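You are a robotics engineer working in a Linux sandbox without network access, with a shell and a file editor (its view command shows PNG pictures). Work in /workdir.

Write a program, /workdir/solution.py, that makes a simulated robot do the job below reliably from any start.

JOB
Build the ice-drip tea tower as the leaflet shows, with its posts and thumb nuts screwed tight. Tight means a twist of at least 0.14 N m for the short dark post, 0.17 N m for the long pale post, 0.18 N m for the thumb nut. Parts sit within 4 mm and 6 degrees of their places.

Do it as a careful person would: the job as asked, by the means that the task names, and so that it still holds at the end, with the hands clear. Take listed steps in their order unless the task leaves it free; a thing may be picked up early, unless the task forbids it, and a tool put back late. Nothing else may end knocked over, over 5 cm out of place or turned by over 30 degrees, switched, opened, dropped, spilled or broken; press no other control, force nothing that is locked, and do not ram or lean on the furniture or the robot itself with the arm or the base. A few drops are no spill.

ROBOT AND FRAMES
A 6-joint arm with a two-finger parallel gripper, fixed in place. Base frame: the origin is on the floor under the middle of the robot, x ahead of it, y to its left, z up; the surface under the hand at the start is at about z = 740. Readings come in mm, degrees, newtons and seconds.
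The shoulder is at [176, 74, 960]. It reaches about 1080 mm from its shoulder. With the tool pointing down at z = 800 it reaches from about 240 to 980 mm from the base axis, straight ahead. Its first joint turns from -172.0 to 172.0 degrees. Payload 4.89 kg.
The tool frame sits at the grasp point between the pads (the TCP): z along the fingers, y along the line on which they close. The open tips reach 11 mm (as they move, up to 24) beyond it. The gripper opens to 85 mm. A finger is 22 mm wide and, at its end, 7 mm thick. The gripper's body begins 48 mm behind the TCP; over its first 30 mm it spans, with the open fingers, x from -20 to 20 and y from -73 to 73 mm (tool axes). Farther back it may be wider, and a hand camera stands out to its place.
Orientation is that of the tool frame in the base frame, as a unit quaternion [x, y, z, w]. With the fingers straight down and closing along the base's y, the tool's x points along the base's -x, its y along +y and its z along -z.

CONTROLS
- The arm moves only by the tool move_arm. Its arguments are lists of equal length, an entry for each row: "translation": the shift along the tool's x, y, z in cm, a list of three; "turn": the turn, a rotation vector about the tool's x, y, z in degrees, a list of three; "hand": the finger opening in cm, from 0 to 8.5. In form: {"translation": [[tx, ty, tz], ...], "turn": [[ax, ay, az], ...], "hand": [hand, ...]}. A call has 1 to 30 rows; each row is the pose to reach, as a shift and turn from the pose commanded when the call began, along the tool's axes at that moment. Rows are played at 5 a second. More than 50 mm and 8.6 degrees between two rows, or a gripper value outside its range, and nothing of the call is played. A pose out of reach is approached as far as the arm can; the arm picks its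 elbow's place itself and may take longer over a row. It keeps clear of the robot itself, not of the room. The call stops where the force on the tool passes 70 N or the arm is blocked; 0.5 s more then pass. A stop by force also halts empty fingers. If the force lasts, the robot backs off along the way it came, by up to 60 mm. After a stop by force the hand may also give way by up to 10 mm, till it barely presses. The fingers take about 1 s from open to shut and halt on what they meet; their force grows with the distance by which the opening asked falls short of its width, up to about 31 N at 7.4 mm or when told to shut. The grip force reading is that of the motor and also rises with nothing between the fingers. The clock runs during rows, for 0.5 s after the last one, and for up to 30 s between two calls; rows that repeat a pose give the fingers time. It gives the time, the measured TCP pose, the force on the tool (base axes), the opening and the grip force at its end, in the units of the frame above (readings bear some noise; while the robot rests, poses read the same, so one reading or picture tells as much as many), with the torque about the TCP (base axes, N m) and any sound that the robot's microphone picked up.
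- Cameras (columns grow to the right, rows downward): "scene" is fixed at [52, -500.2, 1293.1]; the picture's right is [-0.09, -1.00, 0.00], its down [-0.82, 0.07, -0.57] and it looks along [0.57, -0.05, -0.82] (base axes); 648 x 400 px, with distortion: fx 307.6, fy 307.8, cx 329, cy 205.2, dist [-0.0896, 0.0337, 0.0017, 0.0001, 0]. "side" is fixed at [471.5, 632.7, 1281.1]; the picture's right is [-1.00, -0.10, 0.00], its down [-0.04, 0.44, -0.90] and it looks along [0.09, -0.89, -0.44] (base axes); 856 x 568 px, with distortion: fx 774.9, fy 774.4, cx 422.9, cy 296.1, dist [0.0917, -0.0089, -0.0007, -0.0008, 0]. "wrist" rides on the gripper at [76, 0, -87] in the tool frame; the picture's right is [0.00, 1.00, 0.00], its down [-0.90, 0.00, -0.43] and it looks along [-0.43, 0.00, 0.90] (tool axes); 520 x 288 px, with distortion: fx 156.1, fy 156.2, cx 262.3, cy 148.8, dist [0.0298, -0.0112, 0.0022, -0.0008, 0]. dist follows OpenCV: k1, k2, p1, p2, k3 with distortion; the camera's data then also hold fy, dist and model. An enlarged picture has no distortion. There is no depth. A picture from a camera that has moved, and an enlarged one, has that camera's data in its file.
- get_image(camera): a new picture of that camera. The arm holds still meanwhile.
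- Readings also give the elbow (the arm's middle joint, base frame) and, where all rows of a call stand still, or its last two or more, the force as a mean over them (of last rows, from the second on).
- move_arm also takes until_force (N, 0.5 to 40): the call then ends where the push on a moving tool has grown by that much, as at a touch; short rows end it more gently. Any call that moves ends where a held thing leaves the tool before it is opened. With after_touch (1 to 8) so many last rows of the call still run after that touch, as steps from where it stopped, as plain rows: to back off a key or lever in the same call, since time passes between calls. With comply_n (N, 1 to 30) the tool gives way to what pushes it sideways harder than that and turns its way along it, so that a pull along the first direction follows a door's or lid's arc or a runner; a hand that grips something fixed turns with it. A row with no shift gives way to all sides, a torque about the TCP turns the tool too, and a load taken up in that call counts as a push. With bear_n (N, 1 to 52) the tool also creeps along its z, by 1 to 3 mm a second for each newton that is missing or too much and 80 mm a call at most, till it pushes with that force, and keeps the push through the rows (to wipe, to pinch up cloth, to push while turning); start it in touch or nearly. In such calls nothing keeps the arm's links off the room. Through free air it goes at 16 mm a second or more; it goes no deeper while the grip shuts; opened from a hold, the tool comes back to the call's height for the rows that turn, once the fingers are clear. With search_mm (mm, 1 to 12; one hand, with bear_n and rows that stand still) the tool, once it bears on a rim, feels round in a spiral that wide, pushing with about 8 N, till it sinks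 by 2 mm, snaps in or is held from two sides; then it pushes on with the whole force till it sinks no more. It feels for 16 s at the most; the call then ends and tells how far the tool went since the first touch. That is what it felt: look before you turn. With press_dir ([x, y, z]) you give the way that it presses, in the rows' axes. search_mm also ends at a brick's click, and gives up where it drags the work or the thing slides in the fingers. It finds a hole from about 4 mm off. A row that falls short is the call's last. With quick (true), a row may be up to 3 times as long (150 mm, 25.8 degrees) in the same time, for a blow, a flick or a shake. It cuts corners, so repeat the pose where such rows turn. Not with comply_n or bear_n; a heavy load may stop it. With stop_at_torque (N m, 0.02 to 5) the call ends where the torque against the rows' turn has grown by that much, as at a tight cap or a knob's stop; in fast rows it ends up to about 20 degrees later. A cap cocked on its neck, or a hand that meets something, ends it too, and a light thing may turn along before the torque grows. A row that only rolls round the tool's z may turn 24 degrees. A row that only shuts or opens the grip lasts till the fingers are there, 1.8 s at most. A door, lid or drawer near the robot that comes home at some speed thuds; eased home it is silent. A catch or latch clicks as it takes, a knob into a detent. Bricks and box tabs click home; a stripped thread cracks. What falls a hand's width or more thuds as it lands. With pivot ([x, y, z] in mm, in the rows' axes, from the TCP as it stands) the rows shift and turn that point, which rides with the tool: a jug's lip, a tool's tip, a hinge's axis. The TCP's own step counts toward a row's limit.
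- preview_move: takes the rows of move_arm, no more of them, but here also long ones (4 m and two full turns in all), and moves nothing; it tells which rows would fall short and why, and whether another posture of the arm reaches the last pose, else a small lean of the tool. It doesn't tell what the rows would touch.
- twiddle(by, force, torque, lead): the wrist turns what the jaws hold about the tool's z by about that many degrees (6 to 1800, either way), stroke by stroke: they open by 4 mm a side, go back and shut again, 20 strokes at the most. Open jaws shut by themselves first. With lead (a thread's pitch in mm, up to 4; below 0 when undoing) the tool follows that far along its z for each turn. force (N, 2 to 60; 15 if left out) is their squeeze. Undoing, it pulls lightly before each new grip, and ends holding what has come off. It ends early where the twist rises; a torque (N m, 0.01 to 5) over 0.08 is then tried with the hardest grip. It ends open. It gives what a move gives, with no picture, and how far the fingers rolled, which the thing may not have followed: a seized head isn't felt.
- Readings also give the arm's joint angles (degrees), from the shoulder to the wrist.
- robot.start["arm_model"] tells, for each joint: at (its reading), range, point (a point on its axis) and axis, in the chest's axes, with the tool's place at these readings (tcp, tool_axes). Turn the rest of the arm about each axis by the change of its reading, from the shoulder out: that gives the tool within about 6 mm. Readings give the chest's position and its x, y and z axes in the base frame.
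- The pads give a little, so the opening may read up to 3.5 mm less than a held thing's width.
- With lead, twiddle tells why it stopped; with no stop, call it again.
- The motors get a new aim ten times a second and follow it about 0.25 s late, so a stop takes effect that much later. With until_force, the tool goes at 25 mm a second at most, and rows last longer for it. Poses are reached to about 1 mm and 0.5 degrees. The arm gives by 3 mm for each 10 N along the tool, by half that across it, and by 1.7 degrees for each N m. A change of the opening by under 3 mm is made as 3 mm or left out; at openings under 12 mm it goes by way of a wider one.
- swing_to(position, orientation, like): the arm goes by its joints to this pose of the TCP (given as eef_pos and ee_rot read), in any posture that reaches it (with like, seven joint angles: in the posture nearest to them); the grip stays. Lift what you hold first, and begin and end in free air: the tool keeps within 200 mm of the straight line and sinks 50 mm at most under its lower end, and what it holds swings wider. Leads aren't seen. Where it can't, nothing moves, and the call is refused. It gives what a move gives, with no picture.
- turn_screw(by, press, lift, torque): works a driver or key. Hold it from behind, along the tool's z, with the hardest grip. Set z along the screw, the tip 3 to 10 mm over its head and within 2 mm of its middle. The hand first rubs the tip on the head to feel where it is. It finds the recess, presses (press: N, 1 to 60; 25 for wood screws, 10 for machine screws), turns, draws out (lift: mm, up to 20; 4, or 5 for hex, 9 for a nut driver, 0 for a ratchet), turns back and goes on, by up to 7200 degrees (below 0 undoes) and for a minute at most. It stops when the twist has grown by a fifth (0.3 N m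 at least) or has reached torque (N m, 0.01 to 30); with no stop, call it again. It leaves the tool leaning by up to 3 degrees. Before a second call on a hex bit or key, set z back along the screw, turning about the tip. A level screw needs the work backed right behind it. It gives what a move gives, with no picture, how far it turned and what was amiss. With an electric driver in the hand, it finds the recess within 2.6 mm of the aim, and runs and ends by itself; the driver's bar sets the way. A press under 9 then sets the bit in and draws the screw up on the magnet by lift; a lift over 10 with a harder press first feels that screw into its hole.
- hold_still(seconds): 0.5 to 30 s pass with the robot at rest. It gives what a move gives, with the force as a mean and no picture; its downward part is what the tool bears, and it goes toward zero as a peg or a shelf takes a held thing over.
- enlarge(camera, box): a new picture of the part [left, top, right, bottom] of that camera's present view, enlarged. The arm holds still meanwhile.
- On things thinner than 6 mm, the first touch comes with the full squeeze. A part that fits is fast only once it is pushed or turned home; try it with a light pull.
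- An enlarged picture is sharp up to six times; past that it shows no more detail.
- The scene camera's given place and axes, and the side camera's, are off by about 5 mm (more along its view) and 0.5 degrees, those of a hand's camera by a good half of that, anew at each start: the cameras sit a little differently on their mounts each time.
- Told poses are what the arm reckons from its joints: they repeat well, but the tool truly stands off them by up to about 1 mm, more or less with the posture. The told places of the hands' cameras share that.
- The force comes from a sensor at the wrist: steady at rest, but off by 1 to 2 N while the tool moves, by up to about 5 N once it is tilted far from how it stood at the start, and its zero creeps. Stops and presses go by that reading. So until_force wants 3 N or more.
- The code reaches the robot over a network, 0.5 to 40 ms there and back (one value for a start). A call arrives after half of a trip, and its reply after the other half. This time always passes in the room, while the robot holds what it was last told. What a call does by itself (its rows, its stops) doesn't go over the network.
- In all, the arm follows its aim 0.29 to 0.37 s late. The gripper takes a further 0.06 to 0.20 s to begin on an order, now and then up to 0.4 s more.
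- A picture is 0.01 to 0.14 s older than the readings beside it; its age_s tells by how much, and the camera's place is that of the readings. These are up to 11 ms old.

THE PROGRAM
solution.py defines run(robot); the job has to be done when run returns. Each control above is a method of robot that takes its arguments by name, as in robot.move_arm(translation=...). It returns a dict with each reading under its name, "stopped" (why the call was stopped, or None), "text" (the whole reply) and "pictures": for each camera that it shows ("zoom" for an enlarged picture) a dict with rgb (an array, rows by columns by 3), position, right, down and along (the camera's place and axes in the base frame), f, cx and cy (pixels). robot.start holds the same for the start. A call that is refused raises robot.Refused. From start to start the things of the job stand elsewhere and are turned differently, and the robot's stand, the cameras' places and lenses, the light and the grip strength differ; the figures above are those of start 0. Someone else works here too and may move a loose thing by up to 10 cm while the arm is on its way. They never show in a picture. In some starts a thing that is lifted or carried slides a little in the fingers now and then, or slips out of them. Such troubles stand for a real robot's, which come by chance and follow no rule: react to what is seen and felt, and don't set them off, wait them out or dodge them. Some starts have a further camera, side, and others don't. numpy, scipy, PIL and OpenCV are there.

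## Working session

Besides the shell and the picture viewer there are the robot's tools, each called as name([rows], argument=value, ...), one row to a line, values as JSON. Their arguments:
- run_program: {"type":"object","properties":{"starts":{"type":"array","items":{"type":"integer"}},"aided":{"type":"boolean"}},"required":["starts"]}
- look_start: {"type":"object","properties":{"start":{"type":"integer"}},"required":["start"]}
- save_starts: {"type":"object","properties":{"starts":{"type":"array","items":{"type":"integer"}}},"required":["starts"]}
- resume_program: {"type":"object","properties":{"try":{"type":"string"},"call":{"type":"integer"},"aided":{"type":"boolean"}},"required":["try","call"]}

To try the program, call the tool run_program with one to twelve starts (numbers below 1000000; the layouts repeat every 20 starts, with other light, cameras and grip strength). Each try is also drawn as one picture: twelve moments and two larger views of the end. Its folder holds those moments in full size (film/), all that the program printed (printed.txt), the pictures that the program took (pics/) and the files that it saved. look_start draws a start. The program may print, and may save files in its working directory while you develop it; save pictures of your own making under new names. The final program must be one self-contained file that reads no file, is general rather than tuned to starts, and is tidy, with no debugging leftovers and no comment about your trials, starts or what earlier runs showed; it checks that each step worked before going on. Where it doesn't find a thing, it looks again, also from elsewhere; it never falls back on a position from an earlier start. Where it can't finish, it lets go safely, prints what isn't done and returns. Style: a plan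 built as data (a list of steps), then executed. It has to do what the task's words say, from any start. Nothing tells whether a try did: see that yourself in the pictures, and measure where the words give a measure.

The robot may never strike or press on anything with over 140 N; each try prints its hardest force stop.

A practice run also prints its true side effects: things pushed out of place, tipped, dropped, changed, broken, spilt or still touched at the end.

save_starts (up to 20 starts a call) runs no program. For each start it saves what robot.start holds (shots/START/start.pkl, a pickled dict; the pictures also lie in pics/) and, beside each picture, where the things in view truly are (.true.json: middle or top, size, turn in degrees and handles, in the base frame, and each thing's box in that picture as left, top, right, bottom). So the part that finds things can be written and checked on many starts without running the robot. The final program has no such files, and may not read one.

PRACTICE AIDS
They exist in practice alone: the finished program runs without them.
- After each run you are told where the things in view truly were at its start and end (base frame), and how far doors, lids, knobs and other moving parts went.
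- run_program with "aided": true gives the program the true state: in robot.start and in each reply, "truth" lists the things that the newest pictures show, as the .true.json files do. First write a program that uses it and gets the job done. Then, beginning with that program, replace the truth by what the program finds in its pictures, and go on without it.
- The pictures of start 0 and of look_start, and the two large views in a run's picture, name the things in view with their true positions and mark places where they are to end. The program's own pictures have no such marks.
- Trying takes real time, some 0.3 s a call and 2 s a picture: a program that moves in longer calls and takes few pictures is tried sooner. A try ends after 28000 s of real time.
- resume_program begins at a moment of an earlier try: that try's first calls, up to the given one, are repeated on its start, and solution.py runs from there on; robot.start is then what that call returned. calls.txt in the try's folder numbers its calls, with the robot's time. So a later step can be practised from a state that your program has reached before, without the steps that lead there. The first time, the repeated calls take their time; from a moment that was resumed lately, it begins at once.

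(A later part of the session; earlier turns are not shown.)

```bash
cd /workdir && cat src/j_build.py
```

```text
# ----------------------------------------------------------------------------
# The tower
# ----------------------------------------------------------------------------

class Step:
    """One part of the leaflet.

    It ends `height` above the table, on the part of the step `on`, and `offset` along the base from the middle.
    It first meets the tower `entry` above its seat. A part that is screwed meets its thread `thread` above its
    seat, and is tight with the twist `torque`.
    """

    def __init__(self, label, name, on, height, entry, offset=0.0, thread=0.0, torque=0.0):
        self.label, self.name, self.on = label, name, on
        self.height, self.entry, self.offset, self.thread, self.torque = height, entry, offset, thread, torque


PLAN = [
    Step('first dark post', 'dark post', 'base', 24, 10, STUD, 3.7, 0.14),
    Step('second dark post', 'dark post', 'base', 24, 10, -STUD, 3.7, 0.14),
    Step('beaker', 'beaker', 'base', 18, 6),
    Step('lower shelf', 'shelf', 'base', 102, 20),
    Step('first pale post', 'pale post', 'base', 112, 10, STUD, 3.7, 0.17),
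    Step('second pale post', 'pale post', 'base', 112, 10, -STUD, 3.7, 0.17),
    Step('lower ring', 'ring', 'lower shelf', 103, 9),
    Step('leaf funnel', 'leaf funnel', 'lower ring', 95, 26),
    Step('basket', 'basket', 'leaf funnel', 139, 28),
    Step('drip plate', 'plate', 'basket', 168, 7),
    Step('upper shelf', 'shelf', 'base', 206, 20),
    Step('first nut', 'nut', 'base', 216, 10, STUD, 7.4, 0.18),
    Step('second nut', 'nut', 'base', 216, 10, -STUD, 7.4, 0.18),
    Step('upper ring', 'ring', 'upper shelf', 207, 9),
    Step('ice funnel', 'ice funnel', 'upper ring', 199, 26),
    Step('lid', 'lid', 'ice funnel', 284, 7),
    Step('needle', 'needle', 'lid', 217, 84),
]
PITCH = 1.25
TORQUE_MARGIN = 1.45
SWINGS = (0, 0, 2.5, -2.5, 5, -5)   # how far a part that does not go in is next taken to have swung, unseen
ATTEMPTS = 5


class Builder(Handler):
    """Carries out the steps, checks each, and recovers from mishaps."""

    def __init__(self, robot):
        super().__init__(robot)
        self.built = {}
        self.part = None    # the one that the present step works on

    def seat_of(self, step):
        base, under = self.built['base'], self.built[step.on]
        axis = apply(under.place, [step.offset, 0, under.shape.height])
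        return pose([axis[0], axis[1], TABLE + step.height], base.place[:3, :3])

    def tower_views(self, step):
        middle = self.seat_of(step)[:3, 3] * [0, 0, 1] + self.built['base'].place[:3, 3] * [1, 1, 0]
        return self.close_views(middle + Z * SHAPES[step.name].height / 2, (-70, 110), 160, 115)

    def locate_tower(self, step, views, slack):
        """Fits the tower as a whole to the pictures; tells whether they leave no doubt that it is there."""
        base, shape = self.built['base'], Shape()
        for member in self.built.values():
            shape.join(member.shape, inverse(base.place) @ member.place)
        shape.skin = base.shape.skin
        kind, pivot = Kind('base', base.kind.colour, 1, 360, (0,), shape=shape), pose(self.seat_of(step)[:3, 3])
        covers = solids_near(self.room.apart_from(*self.built.values()), base.middle)

        def fitted(place, slack):
            place = refine(shape, place, views, [slack, slack, 0, 0, 0, slack / 2], pivot, covers)
            return *support(shape, place, views, covers), place

        score, count, place = fitted(base.place, slack)
        if count < 40:
            return len(views) == 1
        starts = [self.finder.sweep(kind, nudged(base.place, base.place, [0, 0, 0, 0, 0, spin]), views, 18, 3, covers)
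                  for spin in range(-9, 10, 3)]
        other = fitted(max(starts, key=lambda start: start[1])[0], 3)
        if other[0] > score + 0.08:
            score, _, place = other
        if score < 0.36 and len(views) > 1:
            found = self.finder.candidates(kind, (0,), views, self.room.apart_from(*self.built.values()), (base.middle, 170))
            score, place = max([(score, place)] + [(t.score, t.place) for t in found], key=lambda pair: pair[0])
        if score >= 0.36:
            move = place @ inverse(base.place)
            for member in self.built.values():
                member.place = move @ member.place
        return score >= 0.36

    def check_tower(self, step):
        """Finds the tower from two sides, and from higher up if need be. Returns the pictures."""
        views = self.tower_views(step)
        if not self.locate_tower(step, views, 3):
            views = self.close_views(self.built['base'].middle + Z * step.height / 2, (-100, 0, 100), 300, 230)
            if not self.locate_tower(step, views, 3):
                raise Trouble('the tower is not to be seen')
        return views

    def choose(self, step):
        """Picks the step's part, the farthest while the tower is still low. Returns a grasp and a place on the way."""
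        loose = [part for part in self.room.named(step.name) if part not in self.built.values()]
        if not loose:
            self.take_stock(self.scan_table(), [KINDS[step.name]])
            loose = [part for part in self.room.named(step.name) if part not in self.built.values()]
        loose.sort(key=lambda part: (part is not self.part, -flat_distance(part.middle, self.kin.origin)))
        for self.part in loose:
            _, grasp, place = self.next_move(self.part, self.seat_of(step))
            if grasp is not None:
                return grasp, place
        raise Trouble(f'the hand finds no way to take the {step.name}' if loose else f'no {step.name} is to be seen')

    def fetch(self, step):
        """Takes a part for the step in such a way that it can be put in its place."""
        for _ in range(7):
            grasp, place = self.choose(step)
            if not self.take(grasp):
                self.find_again(self.part)
                continue
            self.move(shifted(self.arm.aim, Z * 34), 12)
            if place is None:
                return
            self.park([place] + self.standing_places(self.part))
            if self.part.fallen:
                self.find_again(self.part)
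        raise Trouble(f'the {step.name} cannot be taken upright')

    def aim(self, step):
        """Holds the part over its seat, and finds where it has to go from a picture of both."""
        for _ in range(3):
            seat = self.seat_of(step)
            tool = self.placing(self.held, self.hold, seat, self.width)[0]
            if tool is None:
                raise Trouble(f'the {step.name} cannot be put in as it is held')
            spin = inverse(seat) @ tool @ self.hold
            self.travel(shifted(tool, Z * (step.entry + 22)))
            if not self.locate_tower(step, [self.watch_load([seat[:3, 3]], 30)], 0.3):
                raise Trouble('the tower is not where it was')
            place = self.seat_of(step) @ spin
            if np.linalg.norm((place @ inverse(self.hold) - tool)[:3, 3]) < 9:
                return place
        raise Trouble(f'the {step.name} does not stay still in the fingers')

    def insert(self, step):
        """Lowers the held part into its seat or onto its thread, feeling for the hole where it meets a rim."""
        part, limit = self.held, np.clip(step.entry - 3, step.thread + 1.3, 12)

        def proud():
            self.watch_load()
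            return part.place[2, 3] - TABLE - step.height

        for swing in SWINGS:
            tool = self.aim(step) @ inverse(nudged(self.hold, PINCH, [0, 0, 0, 0, swing, 0]))
            self.move(shifted(tool, Z * (step.entry + 10)))
            self.lower(tool, step.entry)
            height = proud()
            for search in ({}, {'search_mm': 3}):
                if height > limit and abs(height - step.entry) < 3.5 and part.tilt < 2.5 and step.name != 'needle':
                    self.arm.play([self.arm.aim] * 6, bear_n=5, press_dir=(-self.arm.aim[2, :3]).tolist(), **search)
                    height = proud()
            if step.thread - 3.5 < height <= limit and (part.tilt < 4.5 or step.name == 'needle'):
                return
        raise Trouble(f'the {step.name} does not go into its place')

    def fit_member(self, part, views, starts, slack):
        """How well the pictures bear out the part near one of these places, and its place there."""
        covers = solids_near(self.room.apart_from(part), part.middle)
        places = [refine(part.shape, start, views, slack, covers=covers) for start in starts]
        return max(((support(part.shape, place, views, covers)[0], place) for place in places), key=lambda fit: fit[0])

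    def screw(self, step, part):
        """Turns the post or nut down its thread till it is tight."""
        grip, place = GRIPS[step.name], pose(part.place[:3, 3], turn(Z * bearing(part.place[:3, 0])))
        view = self.camera.frame(part.corners, 10)
        score, place = self.fit_member(part, [view], [place], [1, 1, 0.5, 0, 0, 3 * (part.kind.symmetry > 0)])
        if score < 0.3:
            raise Trouble(f'the {step.name} has not stayed on its stud')
        over, axes = grip.station + tip_reach(grip.width) - grip.depth, hand_axes(bearing(-self.arm.aim[:3, 0]))
        sunk, stalls = 0.0, 0
        while stalls < 2 and sunk < step.thread + 4:
            tool = pose([*place[:2, 3], TABLE + step.height + max(0.0, step.thread - sunk) + over], axes)
            self.move(self.arm.corrected(tool))
            rolled, tight = self.arm.twiddle(by=1800, force=20, torque=TORQUE_MARGIN * step.torque, lead=PITCH)
            sunk, stalls = sunk + PITCH * rolled / 360, stalls + (rolled < 90)
            if tight and sunk > 0.8 * step.thread:
                return
        for _ in range(int(min(sunk, step.thread) / 3) + 1):
            self.arm.twiddle(by=-1800, force=20, lead=-PITCH)
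        raise Trouble(f'the {step.name} does not screw tight')

    def inspect(self, step, part):
        """Checks in new pictures that the part sits in its seat. Returns the shift that would centre it there."""
        views = self.check_tower(step)
        seat, covers = self.seat_of(step), solids_near(self.room.apart_from(part), part.middle)
        turns = range(0, 60, 10) if step.torque and part.kind.symmetry else (0,)
        starts = [pose(seat[:3, 3], turn(Z * (bearing(part.place[:3, 0]) + extra))) for extra in turns]
        starts.append(self.finder.sweep(part.kind, starts[0], views, 6, 1.5, covers)[0])
        score, level = self.fit_member(part, views, starts, [2, 2, 0, 0, 0, 4 * (part.kind.symmetry > 0)])
        free = self.fit_member(part, views, [shifted(level, Z * up) for up in (0, 4, 8)], [2, 2, 4, 3, 3, 0])
        part.place = free[1] if free[0] > score + 0.12 and not step.torque else level
        off = apply(self.built['base'].place, [step.offset, 0, step.height + part.shape.height / 2]) - part.middle
        if not step.torque and (max(score, free[0]) < 0.3 or abs(off[2]) > 3 or np.hypot(*off[:2]) > 6 or part.tilt > 5):
            raise Trouble(f'the {step.name} does not sit in its place')
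        part.place = level
        return apply(self.built['base'].place, [step.offset, 0, step.height]) - level[:3, 3]

    def centre(self, step, part, shift):
        """Shifts a seated part within its play."""
        grasp = self.direct_grasp(part, self.seat_of(step))[0]
        if grasp is not None and self.take(grasp):
            self.arm.move(shifted(self.arm.aim, shift), step=1)
            self.let_go()
        self.rise()

    def put(self, step):
        self.fetch(step)
        part = self.held
        self.insert(step)
        self.let_go()
        if step.torque:
            self.screw(step, part)
        self.rise()
        shift = self.inspect(step, part)
        if np.linalg.norm(shift) > 2.5 and not step.torque and step.name != 'needle':
            self.centre(step, part, shift)
            shift = self.inspect(step, part)
        part.place = shifted(part.place, shift * (1.0 if step.torque else 0.4))
        self.built[step.label] = part

    def free_hand(self):
        """Sets down what the hand still holds, and lifts it clear."""
        part = self.held
        if part is not None and self.arm.gripping:
            self.park(self.standing_places(part))
            return
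        if part is not None:
            part.place, self.held, self.hold = self.arm.tool @ self.hold, None, None
            part.place = shifted(part.place, Z * min(0, needed_rise(part.corners, self.room.apart_from(part), 0, 0)))
        self.arm.play([self.arm.aim], self.arm.opening + 12)
        self.rise()

    def recover(self, step):
        """Frees the hand after a mishap, and finds the tower and the step's part again."""
        self.free_hand()
        self.check_tower(step)
        if self.part in self.room.things:
            self.room.things.remove(self.part)
            self.recheck([thing for thing in self.room.apart_from(*self.built.values()) if thing.name != 'leaflet'])
            near = flat_distance(self.part.middle, self.seat_of(step)[:3, 3]) < 40
            self.find_again(self.part, [shifted(self.seat_of(step), Z * step.thread)] * near)

    def carry_out(self, step):
        """Does the step, trying again after mishaps. Tells whether it is done."""
        self.part, self.snags = None, []
        for attempt in range(ATTEMPTS):
            try:
                if attempt:
                    self.recover(step)
                self.put(step)
                return True
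            except (Trouble, self.robot.Refused) as trouble:
                print(f'{step.label}: {trouble}')
        return False

    def begin(self):
        """Looks the table over, again if need be. Tells whether the base was found."""
        for _ in range(2):
            try:
                self.built['base'] = self.survey()
                return True
            except (Trouble, self.robot.Refused) as trouble:
                print(f'survey: {trouble}')
        return False

    def withdraw(self):
        try:
            self.free_hand()
            self.move(shifted(self.arm.aim, Z * 20))
        except (Trouble, self.robot.Refused) as trouble:
            print(f'withdrawing: {trouble}')


def run(robot):
    builder = Builder(robot)
    if builder.begin():
        for step in PLAN:
            if not builder.carry_out(step):
                break
    builder.withdraw()
    left = [step.label for step in PLAN if step.label not in builder.built]
    print('Not done: ' + ', '.join(left) if left else 'The tower is built, its posts and nuts screwed tight.')
```

```bash
cd /workdir && cat src/a_geom.py src/b_arm.py src/f_room.py src/g_eyes.py
```

```text
import collections
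import functools
import itertools

import cv2
import numpy as np
from scipy import ndimage
from scipy.spatial.transform import Rotation

# ----------------------------------------------------------------------------
# Geometry: millimetres, degrees, 4 x 4 poses
# ----------------------------------------------------------------------------

X, Y, Z = np.eye(3)
TABLE = 740.0


def unit(v):
    v = np.asarray(v, float)
    return v / np.linalg.norm(v, axis=-1, keepdims=True)


def turn(vector):
    """Rotation matrix of a rotation vector in degrees."""
    return cv2.Rodrigues(np.radians(np.asarray(vector, float)))[0]


def turn_vector(rotation):
    return Rotation.from_matrix(rotation[:3, :3]).as_rotvec(degrees=True)


def pose(position=(0, 0, 0), rotation=None):
    t = np.eye(4)
    t[:3, 3] = position
    if rotation is not None:
        t[:3, :3] = rotation
    return t


def inverse(t):
    return np.linalg.inv(t)


def apply(t, points):
    return np.asarray(points, float) @ t[:3, :3].T + t[:3, 3]


def shifted(t, vector):
    return pose(t[:3, 3] + vector, t[:3, :3])


def heading(angle):
    return np.array([np.cos(np.radians(angle)), np.sin(np.radians(angle)), 0.0])


def bearing(v):
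    return float(np.degrees(np.arctan2(v[1], v[0])))


def wrap(angle, period=360.0):
    return (angle + period / 2) % period - period / 2


def angle_between(a, b):
    return float(np.degrees(np.arccos(np.clip(unit(a) @ unit(b), -1, 1))))


def flat_distance(a, b):
    return float(np.hypot(a[0] - b[0], a[1] - b[1]))


def hand_axes(yaw, lean=0.0):
    """Tool axes: fingers down, the camera facing `yaw`, the tips leaning that way by `lean`."""
    return turn(Z * yaw) @ turn(Y * (180.0 - lean))


# ----------------------------------------------------------------------------
# The arm
# ----------------------------------------------------------------------------

class Kinematics:
    """Closed-form kinematics of the arm in its elbow-up posture, sized from the robot's own model."""

    def __init__(self, start):
        model = start['arm_model']
        points = np.array(model['point']) + start['chest position']
        side = np.array(model['axis'][1])
        self.origin = points[0]
        self.upper = np.linalg.norm(np.cross(points[3] - points[1], side))
        self.fore = np.linalg.norm(np.cross(points[4] - points[3], side))
        self.offset = (points[5] - points[0]) @ side
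        self.elbow_offset = (points[3] - points[0]) @ side
        tcp = np.array(model['tcp']) + start['chest position']
        self.link = abs((tcp - points[5]) @ model['axis'][5])
        self.length = (tcp - points[5]) @ model['axis'][6]
        self.limits = np.array(model['range'])[[0, 1, 3, 4, 5, 6]]
        self.limits[0, 0] = -108.0      # farther round, the forearm would meet the robot's camera mast

    def forward(self, q):
        """The tool's pose, and the elbow and the three wrist joints' places."""
        swing = turn(Z * q[0])
        ahead, side = swing[:, 0], swing[:, 1]
        a, b = np.radians([q[1], q[1] + q[2]])
        elbow = self.origin + self.elbow_offset * side + self.upper * (np.sin(a) * ahead + np.cos(a) * Z)
        first = elbow + self.fore * (np.sin(b) * ahead + np.cos(b) * Z)
        second = first + (self.offset - self.elbow_offset) * side
        pitched = swing @ turn(Y * (q[1] + q[2] - q[3]))
        third = second + self.link * pitched[:, 0]
        axes = pitched @ turn(X * (90 - q[4])) @ turn(Y * 180) @ turn(Z * q[5])
        return pose(third + self.length * axes[:, 2], axes), np.array([elbow, first, second, third])

    def solve(self, tool, margin=4.0):
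        """Joint angles for a tool pose, or None where it is out of easy reach."""
        axis = tool[:3, 2]
        wrist = tool[:3, 3] - self.length * axis - self.origin
        radius = np.hypot(wrist[0], wrist[1])
        if radius < self.offset + 130:
            return None
        q0 = bearing(wrist) - np.degrees(np.arcsin(self.offset / radius))
        ahead, side = heading(q0), heading(q0 + 90)
        link = np.cross(axis, side)
        if np.linalg.norm(link) < 0.4:
            return None
        link = unit(link)
        pitch = np.degrees(np.arctan2(-link[2], link @ ahead))
        x, z = (wrist - self.link * link) @ ahead, (wrist - self.link * link)[2]
        bend = (x * x + z * z - self.upper ** 2 - self.fore ** 2) / (2 * self.upper * self.fore)
        if abs(bend) > np.cos(np.radians(10 + 2 * margin)):
            return None
        q2 = np.arccos(bend)
        q1 = np.arctan2(x, z) - np.arctan2(self.fore * np.sin(q2), self.upper + self.fore * bend)
        q1, q2 = np.degrees([q1, q2])
        q4 = np.degrees(np.arccos(np.clip(axis @ side, -1, 1)))
        q = np.array([q0, q1, q2, q1 + q2 - pitch, q4, 0.0])
        q[5] = bearing(self.forward(q)[0][:3, :3].T @ tool[:3, 0])
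        inside = np.all(q > self.limits[:, 0] + margin) and np.all(q < self.limits[:, 1] - margin)
        return q if inside else None


class Arm:
    """Moves the tool through absolute poses and keeps the latest readings."""

    def __init__(self, robot):
        self.robot = robot
        self.kin = Kinematics(robot.start)
        self.hand = float(min(robot.start['opening'], 85.0))
        self.note(robot.start)
        self.aim = self.tool.copy()

    def note(self, reply):
        self.tool = pose(reply['eef_pos'], Rotation.from_quat(reply['ee_rot']).as_matrix())
        self.opening = reply['opening']
        return reply

    def play(self, poses, hand=None, **options):
        """One call through these poses. Returns the reason why it ended early, or None."""
        if hand is not None:
            self.hand = float(np.clip(hand, 0, 85))
        steps = [inverse(self.aim) @ p for p in poses]
        reply = self.note(self.robot.move_arm(
            translation=[(s[:3, 3] / 10).tolist() for s in steps],
            turn=[turn_vector(s).tolist() for s in steps],
            hand=[self.hand / 10] * len(steps), **options))
        off = inverse(poses[-1]) @ self.tool
        astray = np.linalg.norm(off[:3, 3]) > 2.5 or np.linalg.norm(turn_vector(off)) > 1.0
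        stop = reply['stopped'] or reply.get('out of reach, approached as far as the arm can')
        self.aim = self.tool.copy() if stop or astray or 'bear_n' in options else poses[-1]
        return stop

    def follow(self, poses, hand=None, **options):
        """Plays any number of poses, in as many calls as it takes."""
        for first in range(0, len(poses), 20):
            stop = self.play(poses[first:first + 20], hand, **options)
            if stop:
                return stop
        return None

    @staticmethod
    def line(start, end, step=45.0, angle=8.0):
        shift, spin = end[:3, 3] - start[:3, 3], turn_vector(inverse(start) @ end)
        count = int(max(1, np.ceil(np.linalg.norm(shift) / step), np.ceil(np.linalg.norm(spin) / angle)))
        return [pose(start[:3, 3] + shift * s, start[:3, :3] @ turn(spin * s))
                for s in np.arange(1, count + 1) / count]

    def arc(self, start, end):
        """Poses between two reachable ones, with all joints turning evenly."""
        a, b = self.kin.solve(start, -3.0), self.kin.solve(end, -3.0)
        if a is None or b is None:
            return self.line(start, end)
        count = 1
        while True:
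            poses = [self.kin.forward(a + (b - a) * s)[0] for s in np.arange(1, count) / count] + [end]
            steps = [inverse(p) @ n for p, n in zip([start] + poses, poses)]
            size = max(max(np.linalg.norm(s[:3, 3]) / 47, np.linalg.norm(turn_vector(s)) / 8.2) for s in steps)
            if size <= 1 and np.abs(b - a).max() <= 12 * count:
                return poses
            count = max(count + 1, int(count * size))

    def move(self, target, hand=None, step=45.0, **options):
        return self.follow(self.line(self.aim, target, step), hand, **options)

    def twiddle(self, **options):
        """Turns what lies between the fingers. Returns how far they rolled, and whether the torque was reached."""
        reply = self.note(self.robot.twiddle(**options))
        self.aim, self.hand = self.tool.copy(), self.opening
        return abs(reply['fingers rolled']), 'torque asked for' in (reply['stopped'] or '')

    @property
    def gripping(self):
        return self.opening > self.hand + 2.5

    def corrected(self, target):
        """The pose to ask for, so that the tool ends at the target despite its present error."""
        return pose(target[:3, 3] + (self.aim - self.tool)[:3, 3], self.aim[:3, :3] @ self.tool[:3, :3].T @ target[:3, :3])


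# ----------------------------------------------------------------------------
# The hand's bulk, and keeping it clear of things
# ----------------------------------------------------------------------------

TRAVEL_LEVEL = TABLE + 128      # above every loose part, wherever it may have been put
UNDERSIDE = np.array([-Z] + [unit(heading(a + 50 * drop) - Z * drop) for a in range(0, 360, 36) for drop in (0, 0.6, 1.7)])


def tip_reach(opening):
    """How far the finger tips reach beyond the TCP."""
    return 24.0 - 57.15 * (0.9947 - np.sqrt(1 - (opening / 114.3 - 0.103) ** 2))


def box_points(low, high, spacing=10.0):
    lines = [np.linspace(a, b, 2 + int(abs(b - a) / spacing)) for a, b in zip(low, high)]
    points = np.stack(np.meshgrid(*lines), -1).reshape(-1, 3)
    return points[np.any(np.isclose(points, low) | np.isclose(points, high), axis=1)]


def finger_boxes(opening):
    """The pad and the link behind it of one finger, as pairs of opposite corners in the tool frame."""
    half, tip = opening / 2, tip_reach(opening)
    return [((-11, half, tip - 38), (11, half + 8, tip)), ((-14, half + 2, tip - 62), (14, half + 30, tip - 36))]


@functools.lru_cache(maxsize=None)
def hand_points(opening):
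    """Points on the pads, and on the rest of the hand with its camera, in the tool frame."""
    pad, link = (box_points(*box) for box in finger_boxes(opening))
    span = 66 + opening / 12
    knuckle = box_points((-20, opening / 2 + 8, -48), (20, span, -32))
    side = np.vstack([link, knuckle])
    body = [side, side * [1, -1, 1], box_points((-20, -span, -95), (20, span, -48), 12),
            box_points((-52, -16, -115), (-30, 16, -77), 12), box_points((60, -22, -115), (100, 22, -75), 12),
            box_points((38, -8, -125), (66, 8, -95), 12)]
    body += [np.c_[polygon(42, 16), np.full(16, z)] for z in range(-200, -80, 22)]
    return np.vstack([pad, pad * [1, -1, 1]]), np.vstack(body)


def hand_solids(tool, opening):
    """The parts of the hand that stand in its camera's way."""
    knuckle = (-20, opening * 0.3 + 6, -75), (20, opening / 2 + 44, tip_reach(opening) - 54)
    solids = [prism_planes(rectangle(60, 146), -110, -62) @ inverse(tool)]
    for low, high in finger_boxes(opening) + [knuckle]:
        corners = rectangle(high[0] - low[0], high[1] - low[1]) + [0, (low[1] + high[1]) / 2]
        solids += [prism_planes(side * corners, low[2], high[2]) @ inverse(tool) for side in (1, -1)]
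    return solids


def needed_rise(points, things, sideways, above):
    """How far the points must rise to keep these margins from the things and the table."""
    need = TABLE + above - points[:, 2].min()
    for thing in things:
        bound = np.hypot(thing.shape.radius, thing.shape.height / 2) + max(sideways, above) * 1.5
        near = points[np.hypot(*(points - thing.middle)[:, :2].T) < bound]
        for planes in thing.solids if len(near) else ():
            slope = np.where(np.abs(planes[:, 2]) < 1e-6, 1e-6, planes[:, 2])
            grown = planes[:, 3] - sideways * np.hypot(planes[:, 0], planes[:, 1]) - above * np.abs(slope)
            crossing = -(near @ planes[:, :3].T + grown) / slope
            top, bottom = crossing[:, slope > 0].min(1), crossing[:, slope < 0].max(1)
            need = max(need, top[top > bottom].max(initial=-np.inf))
    return need


class Room:
    """The things as last seen, and the room that they leave for the arm."""

    def __init__(self, kin):
        self.kin = kin
        self.things = []
        self.pedestal = Thing(Kind('pedestal', 'slate', 1, 360, (0,)), pose([32, -82, TABLE]))

    def named(self, name):
        return [thing for thing in self.things if thing.name == name]

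    def apart_from(self, *some):
        return [thing for thing in self.things if thing not in some]

    def lacks(self, kind):
        return len(self.named(kind.name)) < kind.count

    def taken(self, find):
        """Whether a known thing is where this find would be."""
        return any(overlap(find, thing) for thing in self.things)

    def arm_points(self, tool):
        """Points on the underside of the forearm and the wrist, or None where the pose is out of reach."""
        joints = self.kin.solve(tool, 1.0)
        if joints is None:
            return None
        elbow, first, second, third = self.kin.forward(joints)[1]
        forearm = [np.linspace(elbow, first, 14)[3:], first - 25 * unit(second - first)]
        wrist = [np.linspace(a - 25 * unit(b - a), b, 6) for a, b in ((first, second), (second, third))]
        wrist += [third - 25 * tool[:3, 2], third + 25 * tool[:3, 2]]
        return np.vstack([(np.vstack(centres)[:, None] + radius * UNDERSIDE).reshape(-1, 3)
                          for centres, radius in ((forearm, 62), (wrist, 50))])

    def fits(self, tool, opening, margin, part=None, carried=False):
        """Whether the hand can come straight down to this pose at the part, keeping a margin from all else."""
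        pads, body = (apply(tool, points) for points in hand_points(round(opening)))
        others, arm = self.apart_from(part) + [self.pedestal], self.arm_points(tool)
        return (arm is not None and needed_rise(pads, others, min(margin, 8), 0.5) <= 0
                and needed_rise(body, others, margin, max(margin, 6)) <= 0
                and needed_rise(arm, others, margin + 10, margin + 8) <= 0
                and (carried or part is None or needed_rise(body, [part], 2, 2) <= 0))

    def travel_rise(self, tool, opening, part=None, hold=None, margin=18.0):
        """How far this pose lies under the height at which the hand and its load may travel."""
        points = np.vstack(hand_points(round(opening)))
        if part is not None:
            points = np.vstack([points, apply(hold, np.vstack([part.shape.corners, part.shape.samples[::3, 0]]))])
        points, arm = apply(tool, points), self.arm_points(tool)
        if arm is not None:
            points = np.vstack([points, arm])
        return max(needed_rise(points, self.apart_from(part), margin, margin), TRAVEL_LEVEL - points[:, 2].min())


# ----------------------------------------------------------------------------
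# The hand camera
# ----------------------------------------------------------------------------

class Camera:
    """Takes enlarged pictures with the hand camera, and keeps its calibration."""

    def __init__(self, robot, arm):
        self.robot, self.arm = robot, arm
        self.mount = np.eye(4)
        self.whole = View(robot.start['pictures']['wrist'], self.mount)
        self.on_tool = inverse(arm.tool) @ self.whole.told
        self.bias = np.zeros(3)

    def take(self, box):
        view = View(self.robot.enlarge(camera='wrist', box=box)['pictures']['zoom'], self.mount,
                    hand_solids(self.arm.tool, self.arm.opening))
        view.tool = self.arm.tool
        view.told[:3, 3] -= self.bias
        return view

    def frame(self, points, margin):
        """A picture that shows these points with a margin around them."""
        camera = self.arm.tool @ self.on_tool
        around = np.vstack([np.eye(3), -np.eye(3)]) * margin
        pixels = self.whole.project((np.reshape(points, (-1, 1, 3)) + around).reshape(-1, 3), camera)
        size = self.whole.size
        low, high = np.clip(pixels.min(0), 0, size), np.clip(pixels.max(0), 0, size)
        span = np.round(size * np.clip(((high - low) / size).max(), 1 / 6, 1))
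        corner = np.clip(np.round((low + high - span) / 2), 0, size - span)
        return self.take([int(v) for v in (*corner, *(corner + span))])

    def agree_with_arm(self, views):
        """Removes the fixed offset between the camera's told places and the tool's."""
        rows = np.vstack([np.hstack([view.tool[:3, :3], np.eye(3)[:, :2]]) for view in views])
        offsets = np.concatenate([view.told[:3, 3] - view.tool[:3, 3] for view in views])
        found = np.linalg.lstsq(rows, offsets, rcond=None)[0]
        self.on_tool[:3, 3], bias = found[:3], np.append(found[3:], 0.0)
        self.bias += bias
        for view in views:
            view.told[:3, 3] -= bias

    def footprint(self, tool, box, places):
        """Which of these places a picture of the box would show from this tool pose."""
        pixels = self.whole.project(places, tool @ self.on_tool)
        return np.all((pixels > np.add(box[:2], 14)) & (pixels < np.subtract(box[2:], 14)), -1)
```

```bash
cd /workdir && cat src/h_work.py; cat t37.py; cat inject.py
```

```text
# ----------------------------------------------------------------------------
# Getting about and looking
# ----------------------------------------------------------------------------

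class Trouble(Exception):
    """A move or a check that did not turn out as it should."""


SURVEY_BOX = [110, 0, 414, 168]
SURVEY_LEVEL = TABLE + 330


class Scout:
    """Moves the hand about above the things and keeps track of where they are."""

    def __init__(self, robot):
        self.robot = robot
        self.arm = Arm(robot)
        self.kin = self.arm.kin
        self.camera = Camera(robot, self.arm)
        self.room = Room(self.kin)
        self.finder = None
        self.held = self.hold = None        # the part in the fingers, and its pose in the tool frame
        self.snags = []                     # hand poses that could not be reached

    def azimuth(self, point):
        return bearing(point - self.kin.origin)

    def lifted(self, tool, opening, part=None, hold=None):
        return shifted(tool, Z * max(0.0, self.room.travel_rise(tool, opening, part, hold)))

    def route(self, target, opening):
        """Poses that lead up, over everything and down to the target, if need be nearer to the robot; or None."""
        load = max(opening, self.arm.opening), self.held, self.hold
        first, last = self.lifted(self.arm.aim, *load), self.lifted(target, *load)
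        facing = self.azimuth(first[:3, 3] / 2 + last[:3, 3] / 2)
        home = pose(self.kin.origin * [1, 1, 0] + heading(facing) * 480 + Z * SURVEY_LEVEL, hand_axes(facing))
        for corners in ([first, last], [first, home, last]):
            level = [first] + [tool for a, b in zip(corners, corners[1:]) for tool in self.arm.arc(a, b)]
            heights = np.array([self.lifted(tool, *load)[2, 3] for tool in level])
            heights[1:-1] = ndimage.maximum_filter1d(heights, 3)[1:-1]
            heights = np.minimum(np.maximum.accumulate(heights), np.maximum.accumulate(heights[::-1])[::-1])
            stops = [self.arm.aim] + [shifted(t, Z * (z - t[2, 3])) for t, z in zip(level, heights)] + [target]
            if all(self.kin.solve(tool, -1.0) is not None for tool in stops[1:]):
                return [tool for a, b in zip(stops, stops[1:]) if not np.allclose(a, b, atol=0.02)
                        for tool in self.arm.line(a, b, 48.0, 8.4)]
        return None

    def go(self, poses, opening=None):
        """Plays a move that should meet nothing."""
        if stop := self.arm.follow(poses, opening):
            if self.held is None or self.arm.gripping:
                self.snags.append(poses[-1])
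            raise Trouble(f'the arm was stopped ({stop})')

    def snagged(self, tool):
        """Whether the way down to a pose like this one was barred before."""
        return any(flat_distance(snag[:, 3], tool[:, 3]) < 30 and np.linalg.norm(turn_vector(inverse(snag) @ tool)) < 10
                   for snag in self.snags)

    def move(self, target, step=45.0, opening=None):
        self.go(self.arm.line(self.arm.aim, target, step), opening)

    def travel(self, target, opening=None):
        """Takes the hand to the target; an empty one is set to the opening on the way."""
        poses = self.route(target, self.arm.opening if opening is None else opening)
        if poses is None:
            self.snags.append(target)
            raise Trouble('no way leads there')
        self.go(poses + [target], opening)

    def rise(self):
        self.move(self.lifted(self.arm.aim, self.arm.opening, self.held, self.hold), 25)

    def viewpoint(self, point, height, turned, slant):
        """A hand pose from which the camera looks down on the point, its side turned by about this angle, or None."""
        facing = self.azimuth(point)
        screens = [solid for thing in self.room.things if clearance(point, thing.solids) > 30 for solid in thing.solids]
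        leans = [np.zeros(3)] + [size * heading(facing + side) for side in (-90, 180, 90, 0) for size in (15, 30)]
        for solids, lean, extra in itertools.product((screens, ()), leans, (0, 30, -30)):
            axes = turn(lean) @ hand_axes(facing + turned + extra, slant)
            tool = self.lifted(pose(point - axes[:, 2] * height, axes), 85)
            if (self.kin.solve(tool) is not None and not self.snagged(tool)
                    and not hidden(point[None], (tool @ self.camera.on_tool)[:3, 3], solids, -8.0)[0]
                    and self.room.fits(tool, 85, 12) and self.route(tool, 85) is not None):
                return tool
        return None

    def close_views(self, point, turns, height=170.0, radius=105.0, slant=0.0):
        """Pictures of all within the radius of the point, from several sides."""
        views = []
        for turned in turns:
            if (tool := self.viewpoint(point, height, turned, slant)) is not None:
                self.travel(tool)
                views.append(self.camera.frame(point, radius))
        return views

    def scan_table(self):
        """Pictures from high up that together show the table twice over, as far as the arm could reach."""
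        self.move(shifted(self.arm.aim, Z * max(0, SURVEY_LEVEL - self.arm.aim[2, 3])), opening=85)
        places = GRID[::4, ::4]
        radius = np.linalg.norm((places - self.kin.origin)[..., :2], axis=-1)
        pool = [self.lifted(pose(self.kin.origin * [1, 1, 0] + heading(a) * r + Z * SURVEY_LEVEL, hand_axes(a, lean)), 85)
                for r, lean, stride in ((400, 0, 20), (590, 0, 15), (760, 14, 12)) for a in range(-140, 100, stride)]
        pool = [(tool, self.camera.footprint(tool, SURVEY_BOX, places)) for tool in pool
                if self.kin.solve(tool) is not None and not self.snagged(tool)]
        views, seen = [], np.zeros(radius.shape)
        grey, under = table_chroma(self.camera.whole.rgb), (GRID - self.robot.start['eef_pos'])[..., :2]
        votes = table_votes(self.camera.whole, grey) * 0.2 * (np.linalg.norm(under, axis=-1) < 400)
        while len(views) < 24:
            top = table_top(votes)[::4, ::4]
            wanted = np.where(top, ramp(seen, 2, 0), 0.3 * (seen == 0) * ndimage.binary_dilation(top, iterations=8))
            wanted = wanted * (radius > 270) * (radius < 1040)
            gains = np.array([wanted[shown].sum() for _, shown in pool])
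            if gains.max() < 22:
                break
            way = np.array([flat_distance(tool[:3, 3], self.arm.aim[:3, 3]) for tool, _ in pool])
            tool, shown = pool.pop(int((gains / (way + 250) ** 2 * (gains >= 22)).argmax()))
            if self.route(tool, 85) is not None:
                self.travel(tool)
                views.append(self.camera.take(SURVEY_BOX))
                seen += shown
                votes += table_votes(views[-1], grey)
        if not views:
            raise Trouble('the table is not to be seen')
        grey = table_chroma(np.vstack([view.rgb for view in views]))
        self.finder = Finder(grey, table_top(sum(table_votes(view, grey) for view in views)))
        return views

    def survey(self):
        """Finds the base, calibrates the camera on it, and then finds everything else. Returns the base."""
        self.room.things.clear()
        self.camera.mount[:] = np.eye(4)
        views = self.scan_table()
        self.finder.inventory(views, self.room.things, [KINDS['base'], KINDS['leaflet']], 0.3)
        if not self.room.named('base'):
            raise Trouble('the base is not to be seen')
        base = self.room.named('base')[0]
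        close = self.close_views(base.middle, (-120, -30, 60, 140))
        self.camera.agree_with_arm(views + close)
        showing = self.finder.best_views(base.middle, views) + close
        seeming = [self.finder.seek(base.kind, base.place, [view], [], 27).place for view in showing]
        base.place = calibrate(self.camera.mount, base.shape, base.place, showing, seeming)
        if support(base.shape, base.place, close)[0] < 0.6:
            raise Trouble('the pictures of the base do not agree')
        self.take_stock(views + close, KINDS.values())
        return base

    def adopt(self, finds, least):
        """Adds to the things those finds that score so much, that are missing and that have room, the best first."""
        for find in sorted(finds, key=lambda find: -find.score):
            if find.score > least and self.room.lacks(find.kind) and not self.room.taken(find):
                self.room.things.append(find)

    def look_for(self, kind, spot, guesses, radius):
        """Looks for a missing part around the spot, and closer at what may be it. Returns what it has found."""
        views, finds = self.close_views(spot, (-50, 50), 130 + 0.6 * radius, radius), []
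        for find in self.finder.locate(kind, views, self.room.things, (spot, radius), guesses):
            if not any(other.score > LIKELY + 0.08 for other in finds):
                closer = self.close_views(find.middle, (-110, 0, 110), 130, 50 + kind.shape.radius, 20)
                finds += self.finder.scrutinize(find, closer if len(closer) > 1 else closer + views, self.room.things)[:1]
        self.adopt(finds, LIKELY)
        return finds

    def take_stock(self, views, kinds, finds=()):
        """Adds the missing things of these kinds, looking closer wherever the pictures leave a doubt."""
        finds = list(finds)
        for doubt in self.finder.inventory(views, self.room.things, kinds, LIKELY):
            if doubt.name != 'leaflet' and self.room.lacks(doubt.kind) and not self.room.taken(doubt):
                finds += self.look_for(doubt.kind, doubt.middle, [doubt.place], 100)
        self.adopt(finds, 0.3)

    def find_again(self, part, guesses=()):
        """Looks for a part that is not where it was: nearby first, then all over the table."""
        self.rise()
        self.room.things[:] = self.room.apart_from(part)
        finds = self.look_for(part.kind, part.middle, [part.place, *guesses], 170)
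        if not any(find in self.room.things for find in finds):
            self.take_stock(self.scan_table(), [part.kind], finds)

    def recheck(self, things):
        """Looks whether these things are still in their places, and finds those again that are not."""
        views, gone = self.scan_table(), []
        for thing in things:
            others = self.room.apart_from(thing)
            bulk = [solid for other in others for solid in other.solids]
            showing = [view for view in self.finder.best_views(thing.middle, views, 6)
                       if not hidden(thing.middle[None] + Z * thing.shape.height / 2, view.eye, bulk)[0]]
            if showing:
                found = self.finder.seek(thing.kind, thing.place, showing[:3], others, 12)
                thing.place = found.place if found.score > 0.3 else thing.place
                gone += [thing] * (found.score <= 0.3)
        self.room.things[:] = self.room.apart_from(*gone)
        for thing in sorted(gone, key=lambda thing: -thing.shape.radius):
            self.find_again(thing)
from t10 import *
import random
# every part fallen in every way at random spots: how many moves, and is there a way at all
rng=np.random.default_rng(int(sys.argv[1]));runs=sorted(glob.glob('runs/01[45]_*'));runs=[r for r in runs if glob.glob(r+'/state_*')]
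cases=[(s,t) for s in PLAN if s.label.split()[0] not in('second',) and s.name!='shelf' for t in KINDS[s.name].tilts+KINDS[s.name].rare_tilts if t>20]
for step,tilt in cases:
    out=[];t0=time.time()
    for k in range(int(sys.argv[2])):
        b=load(runs[rng.integers(len(runs))]);b.built['base']=b.room.named('base')[0]
        for s in PLAN:
            if s is step: break
            p=[p for p in b.room.named(s.name) if p not in b.built.values()][0];p.place=b.seat_of(s);b.built[s.label]=p
        part=[p for p in b.room.named(step.name) if p not in b.built.values()][0]
        for _ in range(50):
            c=part.middle+(b.built['base'].middle-part.middle)*rng.uniform(0,.7)+np.r_[rng.normal(0,35,2),0]
            place=resting(part.kind,c,rng.uniform(0,360),tilt)
            if needed_rise(apply(place,part.shape.corners)+Z,b.room.apart_from(part),3,0)<=0 and b.finder.on_table(c): break
        part.place=place;o=''
        for i in range(5):
            cost,gr,pl=b.next_move(part,b.seat_of(step))
            if gr is None: o+='NOWAY';break
            to=b.seat_of(step) if pl is None else pl;tool=b.placing(part,gr.hold,to,gr.width)[0]
            o+=f'{"D" if pl is None else "L" if pl[2,2]<.9 else "P"}{gr.lean}>{angle_between(tool[:3,2],-Z):.0f},'
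            if pl is None:break
            part.place=pl
            if step.name in('ring','plate','lid') and 70<part.tilt<80: part.place=resting(part.kind,part.middle,0,0)
        out.append(o)
    print(step.name,tilt,f'{(time.time()-t0)/len(out):.0f}s',' | '.join(out),flush=True)
# practice only: let go of the carried part in a few steps, to exercise the recovery
import re as _re, random as _random
_m = _re.search(r'start(\d+)', os.getcwd()); _seed = int(_m[1]) if _m else os.getpid()
_rng = _random.Random(_seed)
_todo = set(_rng.sample([s.label for s in PLAN], 4)) if _seed not in (39, 54) else set()
LOG('inject', os.getcwd(), _todo)
_co = Builder.carry_out
def co(self, step):
    _S['step'] = step.label; return _co(self, step)
Builder.carry_out = co
_ga = _Robot.__getattr__
def ga(self, name):
    f = _ga(self, name)
    if name != 'move_arm': return f
    def call(**k):
        b = _S['b']; n = len(k['hand'])
        if _S.get('step') in _todo and b.held is not None and n >= 7 and len(k) == 3:
            _todo.discard(_S['step']); i = _rng.randrange(1, max(2, n - 5)); h = k['hand'][0]
            LOG('!! INJECT row', i, 'of', n)
            r = f(translation=k['translation'][:i + 3], turn=k['turn'][:i + 3], hand=[h] * i + [min(8.5, h + 2.4)] * 3)
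            f(translation=[[0, 0, 0]], turn=[[0, 0, 0]], hand=[min(8.5, h + 2.4)])
            r = dict(f(translation=[[0, 0, 0]], turn=[[0, 0, 0]], hand=[h])); r['stopped'] = 'the held thing left the tool'
            LOG('!! INJECT at', np.array(r['eef_pos']), r.get('sound'))
            return r
        return f(**k)
    return call
_Robot.__getattr__ = ga
```

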